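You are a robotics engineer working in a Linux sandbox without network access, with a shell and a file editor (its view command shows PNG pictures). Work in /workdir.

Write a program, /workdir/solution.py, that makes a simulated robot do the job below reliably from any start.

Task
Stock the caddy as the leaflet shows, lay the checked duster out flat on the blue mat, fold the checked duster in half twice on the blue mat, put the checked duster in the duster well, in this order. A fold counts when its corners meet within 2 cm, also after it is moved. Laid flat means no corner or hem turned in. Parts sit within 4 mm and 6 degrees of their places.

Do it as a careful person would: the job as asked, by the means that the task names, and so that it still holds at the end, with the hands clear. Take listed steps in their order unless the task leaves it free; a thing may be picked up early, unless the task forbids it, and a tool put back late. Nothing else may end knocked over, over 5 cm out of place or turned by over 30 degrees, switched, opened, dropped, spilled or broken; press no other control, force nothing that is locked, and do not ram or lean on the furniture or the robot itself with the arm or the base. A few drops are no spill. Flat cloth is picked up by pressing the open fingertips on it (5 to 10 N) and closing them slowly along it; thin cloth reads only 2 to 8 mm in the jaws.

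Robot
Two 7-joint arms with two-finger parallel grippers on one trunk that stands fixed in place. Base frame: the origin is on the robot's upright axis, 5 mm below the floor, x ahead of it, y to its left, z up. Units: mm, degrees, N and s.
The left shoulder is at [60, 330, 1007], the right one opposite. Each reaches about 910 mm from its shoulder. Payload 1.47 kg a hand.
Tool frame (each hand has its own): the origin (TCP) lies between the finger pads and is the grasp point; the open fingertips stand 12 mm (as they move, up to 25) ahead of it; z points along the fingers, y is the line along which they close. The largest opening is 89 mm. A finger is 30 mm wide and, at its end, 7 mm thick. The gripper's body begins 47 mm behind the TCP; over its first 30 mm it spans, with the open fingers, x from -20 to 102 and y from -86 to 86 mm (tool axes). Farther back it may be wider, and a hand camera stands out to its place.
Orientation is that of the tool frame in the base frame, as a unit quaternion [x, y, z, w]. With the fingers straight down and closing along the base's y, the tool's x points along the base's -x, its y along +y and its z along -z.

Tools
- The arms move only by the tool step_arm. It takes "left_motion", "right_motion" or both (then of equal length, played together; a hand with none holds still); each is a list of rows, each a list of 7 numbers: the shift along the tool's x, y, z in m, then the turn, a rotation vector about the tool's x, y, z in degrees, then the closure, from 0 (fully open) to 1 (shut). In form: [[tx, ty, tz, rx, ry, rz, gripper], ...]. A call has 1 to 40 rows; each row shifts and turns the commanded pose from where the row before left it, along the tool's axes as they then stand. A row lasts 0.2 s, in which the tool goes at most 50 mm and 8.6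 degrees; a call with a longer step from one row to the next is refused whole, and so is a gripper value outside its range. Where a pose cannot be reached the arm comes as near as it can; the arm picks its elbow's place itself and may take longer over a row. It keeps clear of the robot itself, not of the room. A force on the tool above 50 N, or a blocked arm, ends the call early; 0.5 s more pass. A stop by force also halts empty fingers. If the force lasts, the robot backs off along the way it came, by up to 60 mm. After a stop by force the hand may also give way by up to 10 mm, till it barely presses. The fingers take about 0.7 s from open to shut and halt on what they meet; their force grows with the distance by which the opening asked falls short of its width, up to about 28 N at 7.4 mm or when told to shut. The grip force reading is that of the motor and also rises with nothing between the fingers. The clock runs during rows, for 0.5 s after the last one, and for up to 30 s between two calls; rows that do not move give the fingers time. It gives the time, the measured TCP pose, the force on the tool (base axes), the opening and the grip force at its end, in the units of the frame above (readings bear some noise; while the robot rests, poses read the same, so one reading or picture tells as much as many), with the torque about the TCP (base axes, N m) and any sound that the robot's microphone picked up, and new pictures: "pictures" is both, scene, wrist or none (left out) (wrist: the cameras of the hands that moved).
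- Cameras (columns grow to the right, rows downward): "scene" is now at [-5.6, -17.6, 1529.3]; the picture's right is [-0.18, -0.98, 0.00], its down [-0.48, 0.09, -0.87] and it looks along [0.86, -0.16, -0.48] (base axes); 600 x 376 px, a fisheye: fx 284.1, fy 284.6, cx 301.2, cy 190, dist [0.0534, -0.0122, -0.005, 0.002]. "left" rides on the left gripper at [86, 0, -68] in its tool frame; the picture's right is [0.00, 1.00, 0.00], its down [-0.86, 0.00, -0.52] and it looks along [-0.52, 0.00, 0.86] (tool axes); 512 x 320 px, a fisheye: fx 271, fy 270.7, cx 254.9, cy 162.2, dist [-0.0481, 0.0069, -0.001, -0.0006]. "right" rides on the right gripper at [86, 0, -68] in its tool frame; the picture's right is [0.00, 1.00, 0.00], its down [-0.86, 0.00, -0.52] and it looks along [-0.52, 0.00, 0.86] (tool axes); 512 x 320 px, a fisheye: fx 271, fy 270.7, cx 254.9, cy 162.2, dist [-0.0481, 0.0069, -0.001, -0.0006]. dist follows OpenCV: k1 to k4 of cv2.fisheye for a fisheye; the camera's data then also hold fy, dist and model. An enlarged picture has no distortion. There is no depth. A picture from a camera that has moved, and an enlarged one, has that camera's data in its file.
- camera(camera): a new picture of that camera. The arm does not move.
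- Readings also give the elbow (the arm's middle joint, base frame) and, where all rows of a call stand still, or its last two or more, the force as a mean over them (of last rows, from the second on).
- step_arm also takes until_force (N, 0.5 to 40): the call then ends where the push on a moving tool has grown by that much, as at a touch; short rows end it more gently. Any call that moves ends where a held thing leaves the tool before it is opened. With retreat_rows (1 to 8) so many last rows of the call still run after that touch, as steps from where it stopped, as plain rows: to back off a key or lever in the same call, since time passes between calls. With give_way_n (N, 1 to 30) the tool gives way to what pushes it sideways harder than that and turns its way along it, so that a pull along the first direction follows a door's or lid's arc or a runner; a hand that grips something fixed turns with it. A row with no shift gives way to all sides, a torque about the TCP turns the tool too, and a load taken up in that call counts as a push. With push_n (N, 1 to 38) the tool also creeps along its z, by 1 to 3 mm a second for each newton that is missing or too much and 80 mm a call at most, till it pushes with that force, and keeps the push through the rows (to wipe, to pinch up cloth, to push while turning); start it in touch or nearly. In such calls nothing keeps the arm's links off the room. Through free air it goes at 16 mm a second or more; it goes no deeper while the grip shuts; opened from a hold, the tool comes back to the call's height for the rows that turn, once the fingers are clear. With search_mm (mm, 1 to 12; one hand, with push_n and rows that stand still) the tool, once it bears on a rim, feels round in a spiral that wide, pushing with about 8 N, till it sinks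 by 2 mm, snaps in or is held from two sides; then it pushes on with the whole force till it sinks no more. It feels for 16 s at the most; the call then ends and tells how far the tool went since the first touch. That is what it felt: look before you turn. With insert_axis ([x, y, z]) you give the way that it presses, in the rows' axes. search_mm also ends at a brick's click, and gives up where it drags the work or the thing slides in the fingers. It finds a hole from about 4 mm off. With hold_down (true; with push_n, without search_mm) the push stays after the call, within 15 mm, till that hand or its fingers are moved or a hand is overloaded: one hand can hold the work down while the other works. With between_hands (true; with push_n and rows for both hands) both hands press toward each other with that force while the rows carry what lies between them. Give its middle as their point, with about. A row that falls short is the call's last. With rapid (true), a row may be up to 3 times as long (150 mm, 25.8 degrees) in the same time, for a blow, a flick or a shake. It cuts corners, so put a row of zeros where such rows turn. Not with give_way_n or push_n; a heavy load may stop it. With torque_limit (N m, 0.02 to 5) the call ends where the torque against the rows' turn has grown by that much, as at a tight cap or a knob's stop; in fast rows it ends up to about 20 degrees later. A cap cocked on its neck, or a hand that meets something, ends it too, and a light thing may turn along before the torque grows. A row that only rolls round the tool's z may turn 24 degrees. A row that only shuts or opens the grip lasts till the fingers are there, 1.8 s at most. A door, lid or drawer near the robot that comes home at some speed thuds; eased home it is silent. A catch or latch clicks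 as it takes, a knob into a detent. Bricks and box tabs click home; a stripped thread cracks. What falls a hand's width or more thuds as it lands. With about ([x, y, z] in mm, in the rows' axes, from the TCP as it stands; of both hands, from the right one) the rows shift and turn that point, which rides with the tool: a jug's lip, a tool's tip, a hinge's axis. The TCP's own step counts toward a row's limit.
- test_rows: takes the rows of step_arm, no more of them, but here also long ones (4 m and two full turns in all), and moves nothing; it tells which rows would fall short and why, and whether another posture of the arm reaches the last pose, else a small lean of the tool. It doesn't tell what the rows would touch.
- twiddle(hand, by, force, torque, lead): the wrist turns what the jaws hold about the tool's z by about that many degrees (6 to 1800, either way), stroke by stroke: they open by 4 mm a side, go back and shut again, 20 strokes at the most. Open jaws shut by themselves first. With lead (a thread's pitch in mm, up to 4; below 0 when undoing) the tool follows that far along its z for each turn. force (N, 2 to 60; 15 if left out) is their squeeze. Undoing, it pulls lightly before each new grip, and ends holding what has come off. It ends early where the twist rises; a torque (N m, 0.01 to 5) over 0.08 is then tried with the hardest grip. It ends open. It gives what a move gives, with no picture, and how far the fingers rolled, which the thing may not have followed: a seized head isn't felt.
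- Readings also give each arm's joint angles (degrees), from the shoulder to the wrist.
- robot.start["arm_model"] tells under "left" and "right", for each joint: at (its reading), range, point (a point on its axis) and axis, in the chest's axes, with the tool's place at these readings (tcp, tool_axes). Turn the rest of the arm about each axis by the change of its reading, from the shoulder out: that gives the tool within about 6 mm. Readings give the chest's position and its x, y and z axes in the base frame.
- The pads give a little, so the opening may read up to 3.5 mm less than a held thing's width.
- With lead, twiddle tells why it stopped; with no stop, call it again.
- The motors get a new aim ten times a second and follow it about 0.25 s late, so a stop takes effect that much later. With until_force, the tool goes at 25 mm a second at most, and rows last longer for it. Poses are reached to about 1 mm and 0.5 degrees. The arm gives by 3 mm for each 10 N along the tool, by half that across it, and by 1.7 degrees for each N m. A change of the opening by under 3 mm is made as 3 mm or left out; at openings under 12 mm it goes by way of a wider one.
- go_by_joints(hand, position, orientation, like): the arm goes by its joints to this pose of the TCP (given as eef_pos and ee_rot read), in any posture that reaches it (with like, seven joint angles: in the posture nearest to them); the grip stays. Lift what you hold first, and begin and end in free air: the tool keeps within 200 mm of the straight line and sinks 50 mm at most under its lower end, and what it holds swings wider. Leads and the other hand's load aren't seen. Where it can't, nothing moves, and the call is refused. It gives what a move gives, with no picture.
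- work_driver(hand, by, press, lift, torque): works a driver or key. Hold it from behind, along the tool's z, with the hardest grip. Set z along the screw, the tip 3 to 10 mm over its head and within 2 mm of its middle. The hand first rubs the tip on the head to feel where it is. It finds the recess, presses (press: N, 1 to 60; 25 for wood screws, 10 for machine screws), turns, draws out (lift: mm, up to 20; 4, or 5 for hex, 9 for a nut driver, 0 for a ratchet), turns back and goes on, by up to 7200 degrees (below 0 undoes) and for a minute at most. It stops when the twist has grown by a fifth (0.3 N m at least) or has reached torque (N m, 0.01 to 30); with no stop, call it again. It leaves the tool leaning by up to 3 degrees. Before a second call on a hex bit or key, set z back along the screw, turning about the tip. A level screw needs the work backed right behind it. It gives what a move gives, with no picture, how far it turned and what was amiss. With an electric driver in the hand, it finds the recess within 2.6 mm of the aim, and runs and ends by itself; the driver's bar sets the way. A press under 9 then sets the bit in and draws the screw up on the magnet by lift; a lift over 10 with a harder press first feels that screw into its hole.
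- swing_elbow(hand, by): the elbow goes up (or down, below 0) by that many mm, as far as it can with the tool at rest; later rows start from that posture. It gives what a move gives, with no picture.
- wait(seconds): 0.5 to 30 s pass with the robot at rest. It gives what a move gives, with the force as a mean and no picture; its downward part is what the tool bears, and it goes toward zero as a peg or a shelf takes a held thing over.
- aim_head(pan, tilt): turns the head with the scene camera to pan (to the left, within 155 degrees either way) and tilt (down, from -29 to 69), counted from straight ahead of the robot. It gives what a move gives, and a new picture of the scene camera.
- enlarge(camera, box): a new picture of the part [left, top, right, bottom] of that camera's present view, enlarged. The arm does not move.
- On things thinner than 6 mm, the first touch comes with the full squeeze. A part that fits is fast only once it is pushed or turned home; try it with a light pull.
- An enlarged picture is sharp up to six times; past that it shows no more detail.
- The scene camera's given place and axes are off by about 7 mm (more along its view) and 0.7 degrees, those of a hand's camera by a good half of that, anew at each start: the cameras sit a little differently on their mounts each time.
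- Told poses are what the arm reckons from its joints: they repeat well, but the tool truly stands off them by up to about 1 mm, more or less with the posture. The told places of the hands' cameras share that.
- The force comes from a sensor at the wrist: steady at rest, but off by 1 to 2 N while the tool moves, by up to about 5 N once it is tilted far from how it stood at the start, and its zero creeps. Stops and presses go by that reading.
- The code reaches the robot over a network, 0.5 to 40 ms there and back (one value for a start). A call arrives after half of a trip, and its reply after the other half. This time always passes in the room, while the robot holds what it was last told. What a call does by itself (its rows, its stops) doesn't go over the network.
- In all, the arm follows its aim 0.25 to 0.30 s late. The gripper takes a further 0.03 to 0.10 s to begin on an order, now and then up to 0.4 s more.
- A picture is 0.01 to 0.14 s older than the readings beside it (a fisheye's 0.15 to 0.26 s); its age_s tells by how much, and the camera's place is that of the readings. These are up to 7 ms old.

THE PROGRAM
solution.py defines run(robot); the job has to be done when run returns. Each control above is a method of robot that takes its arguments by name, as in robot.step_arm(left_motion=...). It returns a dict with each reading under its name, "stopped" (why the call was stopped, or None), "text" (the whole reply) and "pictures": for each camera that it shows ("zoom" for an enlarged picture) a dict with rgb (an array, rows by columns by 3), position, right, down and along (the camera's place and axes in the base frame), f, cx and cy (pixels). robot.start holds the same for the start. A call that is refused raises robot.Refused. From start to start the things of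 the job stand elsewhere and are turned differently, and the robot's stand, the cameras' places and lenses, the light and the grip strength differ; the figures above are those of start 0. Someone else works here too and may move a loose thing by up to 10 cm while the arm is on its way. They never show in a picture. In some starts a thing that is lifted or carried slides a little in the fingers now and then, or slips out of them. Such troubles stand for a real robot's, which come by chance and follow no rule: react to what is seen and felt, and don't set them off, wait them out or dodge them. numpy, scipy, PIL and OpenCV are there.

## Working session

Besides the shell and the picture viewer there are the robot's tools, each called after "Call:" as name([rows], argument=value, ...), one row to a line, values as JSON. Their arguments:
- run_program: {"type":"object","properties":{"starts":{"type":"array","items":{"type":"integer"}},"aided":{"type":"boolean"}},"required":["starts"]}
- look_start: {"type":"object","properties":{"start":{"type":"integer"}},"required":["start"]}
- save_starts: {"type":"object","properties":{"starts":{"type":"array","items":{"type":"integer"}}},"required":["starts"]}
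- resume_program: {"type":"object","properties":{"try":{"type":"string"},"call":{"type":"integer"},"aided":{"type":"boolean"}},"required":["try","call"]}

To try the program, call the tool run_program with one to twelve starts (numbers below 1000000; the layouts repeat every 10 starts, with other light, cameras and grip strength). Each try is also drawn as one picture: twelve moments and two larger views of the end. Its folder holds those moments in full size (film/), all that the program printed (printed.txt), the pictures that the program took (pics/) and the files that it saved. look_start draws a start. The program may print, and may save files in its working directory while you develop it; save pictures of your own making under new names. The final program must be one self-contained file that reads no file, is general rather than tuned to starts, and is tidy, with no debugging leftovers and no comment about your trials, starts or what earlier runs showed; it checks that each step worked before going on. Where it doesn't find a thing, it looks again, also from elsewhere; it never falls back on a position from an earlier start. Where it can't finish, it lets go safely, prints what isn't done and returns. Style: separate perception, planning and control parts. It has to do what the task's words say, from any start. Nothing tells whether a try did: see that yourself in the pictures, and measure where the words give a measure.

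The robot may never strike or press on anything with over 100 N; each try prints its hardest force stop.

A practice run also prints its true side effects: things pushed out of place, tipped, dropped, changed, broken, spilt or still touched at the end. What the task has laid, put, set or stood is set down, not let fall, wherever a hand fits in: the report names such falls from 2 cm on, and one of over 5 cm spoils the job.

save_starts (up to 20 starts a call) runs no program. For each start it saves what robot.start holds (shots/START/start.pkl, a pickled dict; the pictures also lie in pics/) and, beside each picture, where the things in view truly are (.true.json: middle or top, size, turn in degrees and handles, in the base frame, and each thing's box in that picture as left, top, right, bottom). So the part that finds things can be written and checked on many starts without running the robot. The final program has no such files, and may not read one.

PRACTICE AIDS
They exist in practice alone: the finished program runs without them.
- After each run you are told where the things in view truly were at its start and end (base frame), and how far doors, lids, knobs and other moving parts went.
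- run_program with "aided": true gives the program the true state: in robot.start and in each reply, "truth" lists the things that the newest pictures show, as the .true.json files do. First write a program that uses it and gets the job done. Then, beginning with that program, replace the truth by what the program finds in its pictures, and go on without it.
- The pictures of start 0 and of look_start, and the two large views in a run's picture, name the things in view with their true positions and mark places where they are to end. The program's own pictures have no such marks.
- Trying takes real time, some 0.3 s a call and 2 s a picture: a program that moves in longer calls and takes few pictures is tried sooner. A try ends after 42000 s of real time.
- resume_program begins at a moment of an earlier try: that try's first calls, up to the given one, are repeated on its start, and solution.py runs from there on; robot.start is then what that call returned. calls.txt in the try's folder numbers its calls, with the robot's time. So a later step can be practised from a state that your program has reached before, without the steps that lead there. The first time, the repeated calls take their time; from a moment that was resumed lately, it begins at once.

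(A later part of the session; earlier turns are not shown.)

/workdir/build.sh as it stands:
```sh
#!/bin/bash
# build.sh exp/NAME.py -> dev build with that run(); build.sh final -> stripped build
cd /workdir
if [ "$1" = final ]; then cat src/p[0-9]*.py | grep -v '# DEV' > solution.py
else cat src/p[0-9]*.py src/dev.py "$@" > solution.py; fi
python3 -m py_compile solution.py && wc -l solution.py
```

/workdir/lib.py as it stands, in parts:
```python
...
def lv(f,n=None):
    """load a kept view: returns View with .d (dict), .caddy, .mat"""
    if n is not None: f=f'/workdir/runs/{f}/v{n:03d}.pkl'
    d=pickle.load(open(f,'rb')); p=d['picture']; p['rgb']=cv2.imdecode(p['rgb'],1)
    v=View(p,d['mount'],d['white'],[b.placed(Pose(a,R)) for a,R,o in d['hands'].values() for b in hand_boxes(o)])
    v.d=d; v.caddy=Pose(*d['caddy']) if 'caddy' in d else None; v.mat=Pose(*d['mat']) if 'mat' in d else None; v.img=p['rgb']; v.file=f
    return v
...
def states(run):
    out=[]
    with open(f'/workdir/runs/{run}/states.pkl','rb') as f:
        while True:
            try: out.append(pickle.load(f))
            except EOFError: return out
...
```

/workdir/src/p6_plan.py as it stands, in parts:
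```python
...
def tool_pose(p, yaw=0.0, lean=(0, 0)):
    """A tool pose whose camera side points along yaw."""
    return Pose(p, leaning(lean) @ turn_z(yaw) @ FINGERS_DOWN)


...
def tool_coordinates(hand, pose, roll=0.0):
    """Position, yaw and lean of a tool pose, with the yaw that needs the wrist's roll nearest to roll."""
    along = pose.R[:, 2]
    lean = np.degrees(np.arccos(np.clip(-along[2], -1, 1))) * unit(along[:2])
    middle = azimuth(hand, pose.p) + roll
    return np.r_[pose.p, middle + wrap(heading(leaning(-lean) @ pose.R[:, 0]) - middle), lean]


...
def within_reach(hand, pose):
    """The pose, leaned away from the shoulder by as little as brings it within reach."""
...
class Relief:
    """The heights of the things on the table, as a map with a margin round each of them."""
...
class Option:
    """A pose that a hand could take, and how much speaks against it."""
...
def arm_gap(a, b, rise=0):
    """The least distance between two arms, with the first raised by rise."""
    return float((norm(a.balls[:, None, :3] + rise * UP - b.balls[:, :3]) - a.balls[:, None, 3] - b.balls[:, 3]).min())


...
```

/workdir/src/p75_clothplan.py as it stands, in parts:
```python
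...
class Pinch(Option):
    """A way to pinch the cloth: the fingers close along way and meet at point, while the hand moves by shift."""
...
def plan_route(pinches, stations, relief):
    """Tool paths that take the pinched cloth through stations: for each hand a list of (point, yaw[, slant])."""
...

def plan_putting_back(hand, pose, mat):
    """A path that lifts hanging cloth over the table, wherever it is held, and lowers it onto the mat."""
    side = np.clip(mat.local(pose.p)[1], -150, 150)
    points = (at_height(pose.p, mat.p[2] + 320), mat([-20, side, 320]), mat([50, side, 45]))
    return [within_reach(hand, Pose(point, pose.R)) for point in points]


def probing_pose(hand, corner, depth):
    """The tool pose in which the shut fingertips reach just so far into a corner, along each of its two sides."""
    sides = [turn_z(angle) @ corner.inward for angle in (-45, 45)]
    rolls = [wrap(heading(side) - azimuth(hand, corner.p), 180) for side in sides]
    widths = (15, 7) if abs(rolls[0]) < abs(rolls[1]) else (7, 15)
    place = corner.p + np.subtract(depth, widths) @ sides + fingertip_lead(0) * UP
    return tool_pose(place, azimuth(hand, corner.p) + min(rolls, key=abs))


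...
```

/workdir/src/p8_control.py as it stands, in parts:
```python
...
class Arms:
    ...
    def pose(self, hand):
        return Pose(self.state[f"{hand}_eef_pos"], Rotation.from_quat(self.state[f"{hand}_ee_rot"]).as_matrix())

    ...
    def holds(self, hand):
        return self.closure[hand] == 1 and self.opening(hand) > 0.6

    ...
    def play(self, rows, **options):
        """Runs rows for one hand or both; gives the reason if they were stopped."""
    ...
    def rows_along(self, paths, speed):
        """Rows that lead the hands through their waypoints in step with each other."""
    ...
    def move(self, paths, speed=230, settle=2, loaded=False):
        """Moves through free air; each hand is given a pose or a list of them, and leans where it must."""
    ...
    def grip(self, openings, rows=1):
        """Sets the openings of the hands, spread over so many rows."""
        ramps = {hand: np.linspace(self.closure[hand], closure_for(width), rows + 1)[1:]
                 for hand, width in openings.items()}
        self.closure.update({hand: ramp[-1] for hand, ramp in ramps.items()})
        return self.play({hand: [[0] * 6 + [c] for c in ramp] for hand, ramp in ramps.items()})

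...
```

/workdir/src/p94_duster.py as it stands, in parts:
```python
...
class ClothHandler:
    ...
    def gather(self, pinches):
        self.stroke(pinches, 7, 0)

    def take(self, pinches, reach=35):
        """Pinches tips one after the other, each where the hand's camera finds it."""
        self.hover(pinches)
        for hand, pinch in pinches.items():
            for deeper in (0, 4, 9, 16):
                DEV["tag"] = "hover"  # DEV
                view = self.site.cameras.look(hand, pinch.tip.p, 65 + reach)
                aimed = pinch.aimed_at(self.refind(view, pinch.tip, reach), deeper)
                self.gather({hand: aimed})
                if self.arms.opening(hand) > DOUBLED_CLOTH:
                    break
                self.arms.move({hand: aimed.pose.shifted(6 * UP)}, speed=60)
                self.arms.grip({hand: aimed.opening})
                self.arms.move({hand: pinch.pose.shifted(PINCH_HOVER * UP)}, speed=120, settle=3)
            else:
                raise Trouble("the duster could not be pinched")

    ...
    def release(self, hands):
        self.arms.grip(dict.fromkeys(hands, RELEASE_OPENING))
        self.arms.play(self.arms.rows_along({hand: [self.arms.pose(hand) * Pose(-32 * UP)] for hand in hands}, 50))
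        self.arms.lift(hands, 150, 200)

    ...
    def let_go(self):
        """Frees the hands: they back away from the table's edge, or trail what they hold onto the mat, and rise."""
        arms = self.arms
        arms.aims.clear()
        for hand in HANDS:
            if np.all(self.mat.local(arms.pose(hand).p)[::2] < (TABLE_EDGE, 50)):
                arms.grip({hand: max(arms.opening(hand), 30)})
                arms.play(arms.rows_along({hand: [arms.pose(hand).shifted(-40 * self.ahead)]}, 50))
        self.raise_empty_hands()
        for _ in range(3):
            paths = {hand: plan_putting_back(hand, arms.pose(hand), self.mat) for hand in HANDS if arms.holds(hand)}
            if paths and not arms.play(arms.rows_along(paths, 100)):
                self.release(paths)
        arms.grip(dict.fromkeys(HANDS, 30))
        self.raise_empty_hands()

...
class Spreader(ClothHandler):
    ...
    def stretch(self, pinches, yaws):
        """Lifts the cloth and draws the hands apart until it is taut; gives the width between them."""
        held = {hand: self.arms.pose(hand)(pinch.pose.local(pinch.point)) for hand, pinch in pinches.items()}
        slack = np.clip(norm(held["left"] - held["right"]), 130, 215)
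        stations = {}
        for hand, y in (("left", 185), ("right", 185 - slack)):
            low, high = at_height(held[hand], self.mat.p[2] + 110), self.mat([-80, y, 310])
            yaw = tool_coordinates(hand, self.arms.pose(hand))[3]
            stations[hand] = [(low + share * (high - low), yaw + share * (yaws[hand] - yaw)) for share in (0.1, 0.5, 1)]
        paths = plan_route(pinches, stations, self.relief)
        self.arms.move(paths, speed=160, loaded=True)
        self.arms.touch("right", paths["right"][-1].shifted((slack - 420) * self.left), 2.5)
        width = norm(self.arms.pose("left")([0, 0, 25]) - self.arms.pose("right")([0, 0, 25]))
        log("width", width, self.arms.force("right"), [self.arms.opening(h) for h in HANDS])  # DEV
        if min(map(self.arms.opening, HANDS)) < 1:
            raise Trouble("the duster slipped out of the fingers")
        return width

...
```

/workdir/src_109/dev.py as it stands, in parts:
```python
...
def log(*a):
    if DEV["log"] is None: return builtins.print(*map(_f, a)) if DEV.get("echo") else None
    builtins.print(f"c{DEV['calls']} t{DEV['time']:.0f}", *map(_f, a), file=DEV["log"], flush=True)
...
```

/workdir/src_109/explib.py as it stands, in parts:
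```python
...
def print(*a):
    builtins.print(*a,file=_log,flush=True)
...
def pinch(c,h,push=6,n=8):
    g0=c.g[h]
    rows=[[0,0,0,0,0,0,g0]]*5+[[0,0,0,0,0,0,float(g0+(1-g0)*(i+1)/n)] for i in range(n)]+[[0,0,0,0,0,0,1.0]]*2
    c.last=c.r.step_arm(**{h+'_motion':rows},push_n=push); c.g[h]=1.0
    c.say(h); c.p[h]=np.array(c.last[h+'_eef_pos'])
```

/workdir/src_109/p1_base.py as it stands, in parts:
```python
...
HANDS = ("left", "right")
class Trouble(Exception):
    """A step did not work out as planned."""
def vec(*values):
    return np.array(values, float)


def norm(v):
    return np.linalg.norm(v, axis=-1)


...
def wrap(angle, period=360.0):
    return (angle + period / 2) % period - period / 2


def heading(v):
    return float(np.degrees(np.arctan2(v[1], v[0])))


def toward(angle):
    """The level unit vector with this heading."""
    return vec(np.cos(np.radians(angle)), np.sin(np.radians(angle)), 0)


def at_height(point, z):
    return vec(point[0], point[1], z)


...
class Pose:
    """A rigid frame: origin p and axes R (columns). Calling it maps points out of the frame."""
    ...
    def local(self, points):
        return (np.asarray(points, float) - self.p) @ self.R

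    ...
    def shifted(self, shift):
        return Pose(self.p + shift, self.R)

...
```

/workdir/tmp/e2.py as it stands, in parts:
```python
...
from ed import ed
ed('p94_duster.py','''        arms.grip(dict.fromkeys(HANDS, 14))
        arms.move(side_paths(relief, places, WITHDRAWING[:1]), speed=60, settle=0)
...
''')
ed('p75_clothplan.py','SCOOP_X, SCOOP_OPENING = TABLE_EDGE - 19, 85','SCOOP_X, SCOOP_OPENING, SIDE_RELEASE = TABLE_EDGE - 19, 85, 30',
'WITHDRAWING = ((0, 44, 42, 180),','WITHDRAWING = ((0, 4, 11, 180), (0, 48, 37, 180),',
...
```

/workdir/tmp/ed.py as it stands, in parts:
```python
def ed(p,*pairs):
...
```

```bash
cd /workdir; cat > tmp/gap.py <<'E'
exec(open('/workdir/lib.py').read())
import os
def P(s,h): return Pose(s[f"{h}_eef_pos"], Rotation.from_quat(s[f"{h}_ee_rot"]).as_matrix())
for d in sorted(glob.glob('/workdir/runs/110_*')):
    S=states(os.path.basename(d))
    if d.endswith('150'): print(type(S[0]), S[0] if not isinstance(S[0],dict) else S[0].keys())
    g=[]
    for i,s in enumerate(S):
        st=s if isinstance(s,dict) else [x for x in s if isinstance(x,dict) and 'left_eef_pos' in x][0]
        try: g.append((round(arm_gap(Option('left',P(st,'left'),0),Option('right',P(st,'right'),0))),i))
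        except KeyError: pass
    print(d[-3:],sorted(g)[:8])
E
python3 tmp/gap.py 2>&1 | cut -c1-600; sed -n 1,88p src/dev.py | cut -c1-200; grep -n "HAND_BALLS\|ARM_RADIUS" -A3 src/p2_models.py
```

```text
<class 'dict'> dict_keys(['call', 'left_eef_pos', 'left_ee_rot', 'left_ft_force', 'left_ft_torque', 'left_opening', 'left_grip_force', 'left_joint angles', 'left_elbow', 'right_eef_pos', 'right_ee_rot', 'right_ft_force', 'right_ft_torque', 'right_opening', 'right_grip_force', 'right_joint angles', 'right_elbow'])
150 [(18, 202), (19, 200), (19, 201), (20, 185), (20, 186), (23, 196), (24, 194), (24, 195)]
151 [(15, 274), (16, 245), (16, 260), (16, 267), (18, 248), (18, 249), (18, 259), (19, 185)]
152 [(25, 127), (27, 140), (28, 138), (28, 139), (33, 253), (36, 254), (37, 137), (38, 136)]
153 [(11, 117), (15, 116), (20, 118), (27, 129), (28, 110), (28, 114), (28, 130), (29, 99)]
154 [(16, 357), (23, 340), (24, 348), (26, 333), (26, 349), (27, 315), (28, 341), (29, 358)]
155 [(-23, 189), (-20, 190), (-15, 187), (-14, 188), (-11, 176), (-11, 186), (-8, 199), (-8, 200)]
156 [(-8, 293), (23, 134), (26, 111), (32, 294), (32, 295), (34, 128), (37, 402), (40, 129)]
157 [(18, 164), (22, 147), (22, 162), (22, 163), (25, 160), (26, 148), (27, 155), (27, 161)]
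158 [(26, 138), (28, 131), (28, 151), (29, 130), (29, 385), (30, 126), (31, 127), (32, 143)]
159 [(21, 117), (34, 293), (35, 121), (35, 122), (35, 294), (36, 120), (37, 119), (37, 141)]
161 [(-1, 428), (9, 180), (9, 306), (12, 429), (15, 307), (19, 181), (19, 188), (19, 195)]
163 [(16, 312), (18, 305), (20, 307), (20, 308), (21, 110), (22, 313), (23, 306), (26, 311)]


# ---------------- DEV ONLY ----------------
import pickle, builtins, time, traceback, os
np.set_printoptions(precision=1, suppress=True, linewidth=200)
DEV = dict(truth={}, time=0.0, calls=0, n=0, log=None, all=[])
def _f(a):
    if isinstance(a, (float, np.floating)): return f"{a:.2f}"
    if isinstance(a, Pose): return f"<{a.p} yaw {a.yaw:.1f} z {a.R[:,2].round(2).tolist()}>"
    if isinstance(a, (list, tuple)): return "[" + " ".join(_f(x) for x in a) + "]"
    if isinstance(a, dict): return "{" + " ".join(f"{k}:{_f(x)}" for k, x in a.items()) + "}"
    return str(a)
def log(*a):
    if DEV["log"] is None: return builtins.print(*map(_f, a)) if DEV.get("echo") else None
    builtins.print(f"c{DEV['calls']} t{DEV['time']:.0f}", *map(_f, a), file=DEV["log"], flush=True)
class Spy:
    def __init__(self, robot):
        self.robot, self.start, self.Refused = robot, robot.start, robot.Refused
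        DEV["log"] = open("log.txt", "w"); self.note(robot.start)
    def note(self, r):
        DEV["time"] = r.get("time", DEV["time"])
        if "left_elbow" in r:
            with open("states.pkl", "ab") as f: pickle.dump(dict(call=DEV["calls"], **{k: v for k, v in r.items() if k.startswith(("left_", "right_"))}), f)
        if r.get("pictures") and r.get("truth"):
            DEV["all"] = r["truth"]
            for t in r["truth"]: DEV["truth"][t["name"]] = t
    def __getattr__(self, name):
        def call(**kw):
            r = getattr(self.robot, name)(**kw); DEV["calls"] += 1; self.note(r); return r
        return call
def keep_view(name, picture, view, cams):
    DEV["n"] += 1; view.number = DEV["n"]
    site = DEV.get("site")
    fr = {k: (f.p, f.R) for k, f in (("caddy", site.caddy), ("mat", site.mat)) if f is not None} if site else {}
    pic = dict(picture); pic["rgb"] = cv2.imencode(".png", picture["rgb"])[1]
    pickle.dump(dict(name=name, picture=pic, mount=cams.mounts[name], mounts=cams.mounts, white=cams.whites[name], truth=DEV["all"], call=DEV["calls"], tag=DEV.get("tag"),
                     hands={h: (cams.arms.pose(h).p, cams.arms.pose(h).R, cams.arms.opening(h)) for h in HANDS}, **fr), open(f"v{DEV['n']:03d}.pkl", "wb"))
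def true_frame(name):
    t = DEV["truth"].get(name)
    return t and Pose(t["top"], turn_z(t["yaw"] + 90))
def off_truth(frame, name):
    t = true_frame(name)
    return None if t is None else np.r_[frame.p - t.p, wrap(frame.yaw - t.yaw)]
def true_corners():
    t = DEV["truth"].get("checked duster")
    return None if t is None else np.array(t["own_corners"])
def guarded(main):
    def run(robot):
        try: main(Spy(robot))
        except Exception as e:
            log(traceback.format_exc()); builtins.print("EXC", repr(e)[:200])
    return run
def cloth_truth(mat):
    t = DEV["truth"].get("checked duster")
    return "" if t is None else str(mat.local(true_corners()).round().astype(int).tolist()).replace(" ", "") + f" open {t['lies_open']} top {int(t['top_z'] - mat.p[2])}"
def log_cloth(D, sheet):
    log("LOOK", sheet.view.number, f"share {sheet.share:.2f}", sheet.sides().round().astype(int), f"rag {sheet.raggedness():.0f}", "|", cloth_truth(D.mat))
def log_truth(D, tag):
    if not DEV["truth"]: return
    DEV["tag"] = tag; v = D.site.cameras.look("scene", D.mat.p if norm(D.arms.pose("left").p - D.site.caddy.p) > 150 else D.site.caddy.p, 300)
    log("  ", tag, v.number, cloth_truth(D.mat))
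def spread_of(tag):
    K = true_corners(); d = norm(K[:, None] - K); M = DEV["site"].mat; L = M.local(K)
    if tag == "F1":
        o = np.argsort(L[:, 1]); log("RESULT F1", (L[o[0]] - L[o[1]]).round(), (L[o[2]] - L[o[3]]).round(), round(d[o[0], o[1]]), round(d[o[2], o[3]]))
    else: log("RESULT", tag, round(d.max()), str((L - at_height(L.mean(0), L[:, 2].min())).round().astype(int).tolist()).replace(" ", ""))
def part_error(part, pose, full=False):
    T = [t for t in DEV["all"] if t["name"].split()[-1] == part.name.split()[-1]]
    if pose is None or not T: return "-"
    t = min(T, key=lambda t: norm(pose.p - t["centre"])); tilt = np.degrees(np.arccos(np.clip(pose.R[2, 2], -1, 1)))
    if full: return f"{pose.p - t['centre']} yaw {wrap(pose.yaw - t['yaw'] + 90, 180):.1f} tilt {tilt:.0f}/{t['tilt']}"
    return f"{norm(pose.p - t['centre']):.1f}" + (f"(t{tilt:.0f}/{t['tilt']})" if abs(tilt - t["tilt"]) > 3 else "")
def record(D, tag, what):
    if not DEV["truth"]: return
    rec = dict(tag=tag, call=DEV["calls"], F=DEV.get("F"), V={k: DEV.get(k) for k in ("how", "v1", "v2")})
    if tag in ("pinched", "first"):
        log_truth(D, tag); rec.update(points={h: D.mat.local(p.point) for h, p in what.items()}, tilt={h: p.tilt for h, p in what.items()}, op={h: D.arms.opening(h) for h in what})
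    elif tag in ("FLAT", "PEEK"): rec.update(seen=D.mat.local([c.p for c in what]), blunt=[c.bluntness for c in what], quad=D.mat.local([c.p for c in DEV["quad"].corners]), qn=DEV["quad"].view.number)
    elif what is None: rec.update(at=D.mat.local(DEV["at"]))
    else: rec.update(seen=D.mat.local([c.p for c in what.corners]), share=what.share, rag=what.raggedness(), probes=DEV.get("probes"))
    K = D.mat.local(true_corners()); t = DEV["truth"]["checked duster"]; rec.update(K=K, n=DEV["n"], open=t["lies_open"], top=t["top_z"] - D.mat.p[2])
    d = norm(K[:, None] - K)
    if tag in ("F1", "TURNED", "F2", "READY", "WELL", "PROBED", "WPROBED"): log("RESULT", tag, np.sort(d, 1)[:, 1].max().round() if tag in ("F1", "TURNED") else d.max().round(), cloth_truth(D.mat) if 
    with open("rec.pkl", "ab") as f: pickle.dump(rec, f)
def joints(D, tag): log("J", tag, [np.round(D.arms.state[f"{h}_joint angles"]).astype(int).tolist() for h in HANDS])
def wrists(D, tag, r=60, hands=HANDS):
    DEV["tag"] = tag; v = [D.site.cameras.look(h, D.arms.pose(h)([0, 0, 25]), r).number for h in hands] if tag in DEV.get("shots", ()) else None
    log("  ", tag, v, cloth_truth(D.mat) if v else "", [D.mat.local(D.arms.pose(h)([0, 0, 25])) for h in HANDS], [D.arms.opening(h) for h in HANDS], [D.arms.force(h) for h in HANDS])
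194:HAND_BALLS = np.array([(0, 0, 5, 24), (0, -25, -45, 32), (0, 25, -45, 32), (0, 0, -90, 48), (0, 0, -140, 48),
195-                       (0, 0, -195, 48), (0, 0, -247, 52), (-43, 0, -96, 26), (86, 0, -77, 28)], float)
196:ARM_RADIUS = 52.0
```

```bash
cd /workdir; cat > tmp/gap.py <<'E'
exec(open('/workdir/lib.py').read())
import os
def P(s,h): return Pose(s[f"{h}_eef_pos"], Rotation.from_quat(s[f"{h}_ee_rot"]).as_matrix())
for d in sorted(glob.glob('/workdir/runs/110_*')+glob.glob('/workdir/runs/109_*')+glob.glob('/workdir/runs/104_*')):
    S=states(os.path.basename(d))
    g=[(round(arm_gap(Option('left',P(st,'left'),0),Option('right',P(st,'right'),0))),st['call']) for st in S]
    print(d[-3:],sorted([(c,x) for x,c in g if x<8]))
E
python3 tmp/gap.py 2>&1 | cut -c1-400; sed -n 117,130p runs/110_start155/log.txt | cut -c1-200; grep -n "c38[0-4] " runs/110_start156/log.txt | cut -c1-330; sed -n 378,384p runs/110_start156/calls.txt | cut -c1-200
```

```text
110 []
111 []
112 []
113 []
114 []
115 []
116 [(338, 7)]
117 []
118 []
119 []
122 [(231, 5), (232, 2)]
124 []
130 []
131 []
132 []
133 [(180, -2), (189, 7), (197, 6)]
134 []
135 []
136 []
137 [(253, 5), (271, 6)]
138 [(207, 5), (250, -8), (353, 1)]
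139 []
141 [(241, 7)]
143 []
150 []
151 []
152 []
153 []
154 []
155 [(235, -6), (236, -11), (237, 1), (238, 6), (239, 4), (240, 3), (244, 5), (247, -11), (248, -15), (249, -14), (250, -23), (251, -20), (263, -8), (264, -8), (265, -8), (266, -8), (267, -8)]
156 [(381, -8)]
157 []
158 []
159 []
161 [(537, -1)]
163 []
c253 t583    pair [[[-148.  -40.] 0.46] [[ 13. -62.] 0.31]] 2.03 0.10
c253 t583    pair [[[ 13. -62.] 0.31] [[-148.  -40.] 0.46]] 2.03 0.43
c253 t583    pair [[[-115.  176.] 0.27] [[59. 36.] 0.31]] 1.79 0.01
c260 t598 gather 63 [[left [-135.3  -10.2] [-48.  13. -15.] 37 4.00]] [[-0.5 -0.8  6.8]]
c261 t598 TROUBLE <run_path>.Trouble: the duster has been moved
c269 t612 LOOK 65 share 0.40 [210 222 131 222] rag 34 | 
c276 t625 gather 66 [[right [-174.1  -13.4] [-68.   0.   0.] 37 0.80]] [[-1.6 -0.1  7.2]]
c284 t638 gather 67 [[right [-153.8   -7.2] [-68.   0.   0.] 41 6.40]] [[-1.8 -0.5  7.4]]
c288 t647 LOOK 68 share 0.45 [160 141 284 266] rag 50 | 
c295 t662 firmed [[2.40 25.80]]
c296 t663 gather 69 [[left [-63.5 123.6] [24.  0.  0.] 37 2.40]] [[-0.1  1.8  6.4]]
c298 t668 width 197.08 [-0.4  4.2 -0.3] [2.40 2.80]
c304 t682 LOOK 70 share 0.52 [274 253 274 253] rag 102 | 
c304 t682    pair [[[-95. 158.] 0.62] [[ 54. -55.] 0.51]] 3.54 -0.01
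109:c380 t753 peek 88 [[[-168.  -82.] 0] [[112. -75.] 10] [[114. 189.] 13] [[-166.  197.] 2]]
110:c380 t753 misfit 12.68 7.81 True
111:c380 t753    pair [[[-166.  197.] 1.00] [[114. 189.] 1.00]] 0.50 0.24
112:c380 t753    pair [[[-166.  197.] 1.00] [[-168.  -82.] 1.00]] 0.07 -0.04
113:c381 t758    off right [ 811.1 -127.4  921.1  -27.8   24.8  -13. ] 74.49 12.29 5.33 [-11.70 47.40 48.40 78.90 -60.90 58.60 66.50] [left hand out of reach, approached as far as the arm can: row 10 (row 10: the arm would meet the other arm; short by 15.0 mm and 2.0 degrees)]
114:c381 t758 TROUBLE <run_path>.Trouble: the right hand fell short of its aim
378 750.3 s enlarge
379 752.9 s step_arm
380 752.9 s enlarge
381 757.8 s step_arm
382 760.1 s step_arm
383 761.4 s step_arm
384 764.5 s step_arm
```

```bash
cd /workdir; cp -r src src_110; cat tmp/ed.py; cat > tmp/e1.py <<'E'
exec(open('/workdir/tmp/ed.py').read())
ed('p75_clothplan.py',
('def plan_putting_back(hand, pose, mat):','def probing_pose'),
'''def plan_putting_back(poses, mat):
    """Paths that lift hanging cloth over the table, wherever it is held, and lower it onto the mat; all alike."""
    places = mat.local([pose.p for pose in poses.values()])
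    lead = vec(places[:, 0].max(), places[:, 1].mean(), places[:, 2].min())
    room = max(150 - np.ptp(places[:, 1]) / 2, 0)
    side = np.clip(lead[1], -room, room)
    shifts = (np.array([at_height(lead, 320), (-20, side, 320), (50, side, 45)]) - lead) @ mat.R.T
    return {hand: [within_reach(hand, pose.shifted(shift)) for shift in shifts] for hand, pose in poses.items()}


def wheeling(starts, goals, share):
    """Where two points are after this share of a motion in which the line between them turns evenly."""
    first, last = starts[0] - starts[1], goals[0] - goals[1]
    middle = (1 - share) * starts.mean(0) + share * goals.mean(0)
    span = (1 - share) * norm(first) + share * norm(last)
    return middle + np.outer((0.5, -0.5), span * toward(heading(first) + share * wrap(heading(last) - heading(first))))


''')
ed('p94_duster.py',
('''        for _ in range(3):
            paths = {hand: plan_putting_back(''','''        arms.grip(dict.fromkeys(HANDS, 30))'''),
'''        for _ in range(3):
            poses = {hand: arms.pose(hand) for hand in HANDS if arms.holds(hand)}
            if poses and not arms.play(arms.rows_along(plan_putting_back(poses, self.mat), 100)):
                self.release(poses)
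''',
('''        held = {hand: self.arms.pose(hand)(pinch.pose.local(pinch.point))''','''        paths = plan_route(pinches, stations, self.relief)
        self.arms.move(paths, speed=160'''),
'''        held = np.array([self.arms.pose(hand)(pinches[hand].pose.local(pinches[hand].point)) for hand in HANDS])
        held[:, 2] = self.mat.p[2] + 110
        slack = np.clip(norm(held[0] - held[1]), 130, 215)
        goals, stations = self.mat([(-80, 185, 310), (-80, 185 - slack, 310)]), {}
        for k, hand in enumerate(HANDS):
            yaw = tool_coordinates(hand, self.arms.pose(hand))[3]
            stations[hand] = [(wheeling(held, goals, share)[k], yaw + share * (yaws[hand] - yaw))
                              for share in (0.1, 0.3, 0.5, 0.75, 1)]
''',
'''                self.gather({hand: aimed})
''','''                if any(arm_gap(aimed, Option(other, self.arms.pose(other), 0)) < 0 for other in HANDS if other != hand):
                    raise Trouble("the hands are in each other's way")
                self.gather({hand: aimed})
''')
E
python3 tmp/e1.py; diff -r src_110 src | head -90; grep -n "def at_height" -A3 src/p1_base.py; grep -n "class Pose" -A40 src/p1_base.py
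```

```text
def ed(p,*pairs):
    p='/workdir/src/'+p; s=open(p).read()
    for a,b in zip(pairs[::2],pairs[1::2]):
        if isinstance(a,tuple):
            i=s.index(a[0]); j=s.index(a[1],i); s=s[:i]+b+s[j:]
        else:
            assert s.count(a)==1,(s.count(a),a); s=s.replace(a,b)
    open(p,'w').write(s)
diff -r src_110/p75_clothplan.py src/p75_clothplan.py
148,152c148,163
< def plan_putting_back(hand, pose, mat):
<     """A path that lifts hanging cloth over the table, wherever it is held, and lowers it onto the mat."""
<     side = np.clip(mat.local(pose.p)[1], -150, 150)
<     points = (at_height(pose.p, mat.p[2] + 320), mat([-20, side, 320]), mat([50, side, 45]))
<     return [within_reach(hand, Pose(point, pose.R)) for point in points]
---
> def plan_putting_back(poses, mat):
>     """Paths that lift hanging cloth over the table, wherever it is held, and lower it onto the mat; all alike."""
>     places = mat.local([pose.p for pose in poses.values()])
>     lead = vec(places[:, 0].max(), places[:, 1].mean(), places[:, 2].min())
>     room = max(150 - np.ptp(places[:, 1]) / 2, 0)
>     side = np.clip(lead[1], -room, room)
>     shifts = (np.array([at_height(lead, 320), (-20, side, 320), (50, side, 45)]) - lead) @ mat.R.T
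>     return {hand: [within_reach(hand, pose.shifted(shift)) for shift in shifts] for hand, pose in poses.items()}
> 
> 
> def wheeling(starts, goals, share):
>     """Where two points are after this share of a motion in which the line between them turns evenly."""
>     first, last = starts[0] - starts[1], goals[0] - goals[1]
>     middle = (1 - share) * starts.mean(0) + share * goals.mean(0)
>     span = (1 - share) * norm(first) + share * norm(last)
>     return middle + np.outer((0.5, -0.5), span * toward(heading(first) + share * wrap(heading(last) - heading(first))))
diff -r src_110/p94_duster.py src/p94_duster.py
97a98,99
>                 if any(arm_gap(aimed, Option(other, self.arms.pose(other), 0)) < 0 for other in HANDS if other != hand):
>                     raise Trouble("the hands are in each other's way")
154,156c156,158
<             paths = {hand: plan_putting_back(hand, arms.pose(hand), self.mat) for hand in HANDS if arms.holds(hand)}
<             if paths and not arms.play(arms.rows_along(paths, 100)):
<                 self.release(paths)
---
>             poses = {hand: arms.pose(hand) for hand in HANDS if arms.holds(hand)}
>             if poses and not arms.play(arms.rows_along(plan_putting_back(poses, self.mat), 100)):
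>                 self.release(poses)
311,315c313,317
<         held = {hand: self.arms.pose(hand)(pinch.pose.local(pinch.point)) for hand, pinch in pinches.items()}
<         slack = np.clip(norm(held["left"] - held["right"]), 130, 215)
<         stations = {}
<         for hand, y in (("left", 185), ("right", 185 - slack)):
<             low, high = at_height(held[hand], self.mat.p[2] + 110), self.mat([-80, y, 310])
---
>         held = np.array([self.arms.pose(hand)(pinches[hand].pose.local(pinches[hand].point)) for hand in HANDS])
>         held[:, 2] = self.mat.p[2] + 110
>         slack = np.clip(norm(held[0] - held[1]), 130, 215)
>         goals, stations = self.mat([(-80, 185, 310), (-80, 185 - slack, 310)]), {}
>         for k, hand in enumerate(HANDS):
317c319,320
<             stations[hand] = [(low + share * (high - low), yaw + share * (yaws[hand] - yaw)) for share in (0.1, 0.5, 1)]
---
>             stations[hand] = [(wheeling(held, goals, share)[k], yaw + share * (yaws[hand] - yaw))
>                               for share in (0.1, 0.3, 0.5, 0.75, 1)]
54:def at_height(point, z):
55-    return vec(point[0], point[1], z)
56-
57-
71:class Pose:
72-    """A rigid frame: origin p and axes R (columns). Calling it maps points out of the frame."""
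73-
74-    def __init__(self, p=(0, 0, 0), R=None):
75-        self.p = np.array(p, float)
76-        self.R = np.eye(3) if R is None else np.array(R, float)
77-
78-    def __call__(self, points):
79-        return np.asarray(points, float) @ self.R.T + self.p
80-
81-    def __mul__(self, other):
82-        return Pose(self(other.p), self.R @ other.R)
83-
84-    def local(self, points):
85-        return (np.asarray(points, float) - self.p) @ self.R
86-
87-    def inverse(self):
88-        return Pose(-self.p @ self.R, self.R.T)
89-
90-    def shifted(self, shift):
91-        return Pose(self.p + shift, self.R)
92-
93-    def nudged(self, change):
94-        """This frame after a shift and a turn (six numbers) along its own axes."""
95-        return self * Pose(change[:3], turn(change[3:]))
96-
97-    def slid(self, change):
98-        """This frame after a shift along the base's axes and a turn about the vertical."""
99-        return Pose(self.p + change[:3], turn_z(change[3]) @ self.R)
100-
101-    @property
102-    def yaw(self):
103-        return heading(self.R[:, 0])
104-
105-
106-@dataclass
107-class Box:
108-    pose: Pose
109-    size: np.ndarray
110-    kind: str = ""
111-
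```

```bash
cd /workdir; diff -rq src_110 src
cat > tmp/gap2.py <<'E'
exec(open('/workdir/lib.py').read())
def P(s,h): return Pose(s[f"{h}_eef_pos"], Rotation.from_quat(s[f"{h}_ee_rot"]).as_matrix())
import os,re
def trial(st,mat,old):
    relief=Relief(mat,[])
    pinches={h:Pinch(h,P(st,h),0,P(st,h)([0,0,25]),vec(1,0,0),0,np.zeros(3)) for h in HANDS}
    held=np.array([pinches[h].point for h in HANDS]); held[:,2]=mat.p[2]+110
    slack=np.clip(norm(held[0]-held[1]),130,215); goals=mat([(-80,185,310),(-80,185-slack,310)])
    return pinches,held,goals,relief
for d in sorted(glob.glob('/workdir/runs/110_*')):
    run=os.path.basename(d); S={s['call']:s for s in states(run)}; mat=lv(run,30).mat
    L=open(d+'/log.txt').read().splitlines(); out=[]
    for l in L:
        m=re.match(r'c(\d+) t\d+ width',l); c=int(m.group(1)) if m else (248 if l.startswith('c247 t573    STOP') else None)
        if c is None: continue
        st,end=S[c-2],S[c-1]
        yaws={h:tool_coordinates(h,P(end,h))[3] for h in HANDS} if m else dict(left=-45,right=-45)
        pinches,held,goals,relief=trial(st,mat,0); r=[]
        for old in (1,0):
            stations={h:[((held[k]+s*(goals[k]-held[k])) if old else wheeling(held,goals,s)[k],pinches[h].yaw+s*(yaws[h]-pinches[h].yaw)) for s in ((.1,.5,1) if old else (.1,.3,.5,.75,1))] for k,h in enumerate(HANDS)}
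            t=time.time()
            try: paths=plan_route(pinches,stations,relief)
            except Trouble: r.append('X'); continue
            K={h:[tool_coordinates(h,p) for p in (pinches[h].pose,*paths[h])] for h in HANDS}
            O={h:[Option(h,tool_pose(c[:3],c[3],c[4:]),0) for a,b in zip(K[h],K[h][1:]) for c in np.linspace(a,b,8)] for h in HANDS}
            r.append(round(min(arm_gap(a,b) for a,b in zip(O['left'],O['right']))))
        out.append((c,*r))
    print(run[-3:],out,round(time.time()-t,1))
E
python3 tmp/gap2.py
```

```text
Files src_110/p75_clothplan.py and src/p75_clothplan.py differ
Files src_110/p94_duster.py and src/p94_duster.py differ
150 [(212, 48, 48), (250, 16, 24), (279, 10, 17), (307, 20, 21), (335, 23, 20)] 0.7
151 [(157, 33, 33), (184, 55, 55), (205, 21, 37), (226, 17, 23), (298, 38, 38), (319, 11, 20), (356, 15, 30), (376, 18, 22)] 0.8
152 [(190, 22, 21), (211, 15, 43)] 0.6
153 [(168, 5, 6), (189, 19, 38), (256, 46, 41)] 0.5
154 [(189, 39, 39), (219, 12, 19), (247, 20, 16), (316, 46, 46), (342, 46, 46), (363, 26, 40), (384, 17, 25), (404, 46, 45), (425, 24, 24), (445, 2, 22), (465, 12, 27)] 0.5
155 [(178, 21, 19), (198, 17, 19), (218, 21, 50), (248, -11, 20), (298, 22, 22), (320, 29, 37), (348, 15, 20), (368, 37, 37), (389, 37, 37), (418, 14, 28), (446, 17, 20), (540, 38, 38), (620, 18, 21), (676, 19, 21)] 0.8
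156 [(158, 20, 20), (185, 24, 24), (206, 38, 41), (328, 20, 20)] 0.7
157 [(199, 39, 39), (228, 8, 17), (256, 15, 18)] 0.8
158 [(172, 68, 76), (201, 24, 32), (221, 26, 22), (241, 44, 48), (339, 18, 16)] 0.7
159 [(171, 23, 23), (199, 13, 19)] 0.7
161 [(167, 54, 54), (194, 55, 55), (214, 14, 23), (234, 23, 52), (270, 20, 25), (290, 32, 22), (336, 18, 19), (362, 24, 24), (382, 38, 53), (403, 22, 20), (431, 13, 51), (550, 21, 24), (570, 51, 49)] 0.8
163 [(158, 21, 21), (179, 28, 44), (199, 21, 20), (421, 7, 35)] 0.7
```

```bash
cd /workdir; cat > tmp/t1.py <<'E'
exec(open('/workdir/lib.py').read())
def P(s,h): return Pose(s[f"{h}_eef_pos"], Rotation.from_quat(s[f"{h}_ee_rot"]).as_matrix())
S={s['call']:s for s in states('110_start155')}; mat=lv('110_start155',30).mat
for c,hs in ((247,HANDS),(219,['right']),(218,HANDS)):
    paths=plan_putting_back({h:P(S[c],h) for h in hs},mat)
    print(c,{h:mat.local([p.p for p in paths[h]]).round().tolist() for h in hs}, [round(arm_gap(Option('left',a,0),Option('right',b,0))) for a,b in zip(*paths.values())] if len(hs)==2 else '')
E
python3 tmp/t1.py; ./build.sh final; awk 'length>120' solution.py | head; grep -n "DEV\|log(\|record(\|traceback\|pickle\|wrists(\|joints(self" solution.py; python3 - <<'E'
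import ast,builtins
src=open('/workdir/solution.py').read(); t=ast.parse(src)
ns={}; exec(src,ns)
names={n.id for n in ast.walk(t) if isinstance(n,ast.Name) and isinstance(n.ctx,ast.Load)}
stored={n.id for n in ast.walk(t) if isinstance(n,ast.Name) and isinstance(n.ctx,ast.Store)}|{a.arg for n in ast.walk(t) if isinstance(n,ast.arguments) for a in n.args+n.kwonlyargs+[x for x in (n.vararg,n.kwarg) if x]}|{n.name for n in ast.walk(t) if isinstance(n,(ast.FunctionDef,ast.ExceptHandler))}
print('undefined',names-stored-set(ns)-set(dir(builtins)))
attrs={n.attr for n in ast.walk(t) if isinstance(n,ast.Attribute)}
print('unused',(stored|set(ns))-names-attrs)
E
```

```text
247 {'left': [[-125.0, 40.0, 349.0], [-144.0, 40.0, 349.0], [-74.0, 40.0, 74.0]], 'right': [[-1.0, -11.0, 320.0], [-20.0, -11.0, 320.0], [50.0, -11.0, 45.0]]} [-21, -19, -16]
219 {'right': [[-255.0, -118.0, 320.0], [-20.0, -118.0, 320.0], [50.0, -118.0, 45.0]]} 
218 {'left': [[-80.0, 184.0, 320.0], [-20.0, 152.0, 320.0], [50.0, 152.0, 45.0]], 'right': [[-85.0, -121.0, 322.0], [-25.0, -152.0, 322.0], [45.0, -152.0, 47.0]]} [168, 171, 170]
2686 solution.py
208:MOUNT_DEVIATION = (5, 5, 5, 0.6, 0.6, 0.6)
551:            inside = np.log(view.value + 10) if rim.mark == "bright" else view.likeness(rim.mark)
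625:    prior, results = (*MOUNT_DEVIATION, *frame_prior), []
768:    picture = np.log(cv2.resize(view.rgb, None, fx=shrink, fy=shrink, interpolation=cv2.INTER_AREA) + 15)
undefined set()
unused {None, '__mul__', '__call__', '__init__', '__builtins__', '__doc__', 'run', '_'}
```

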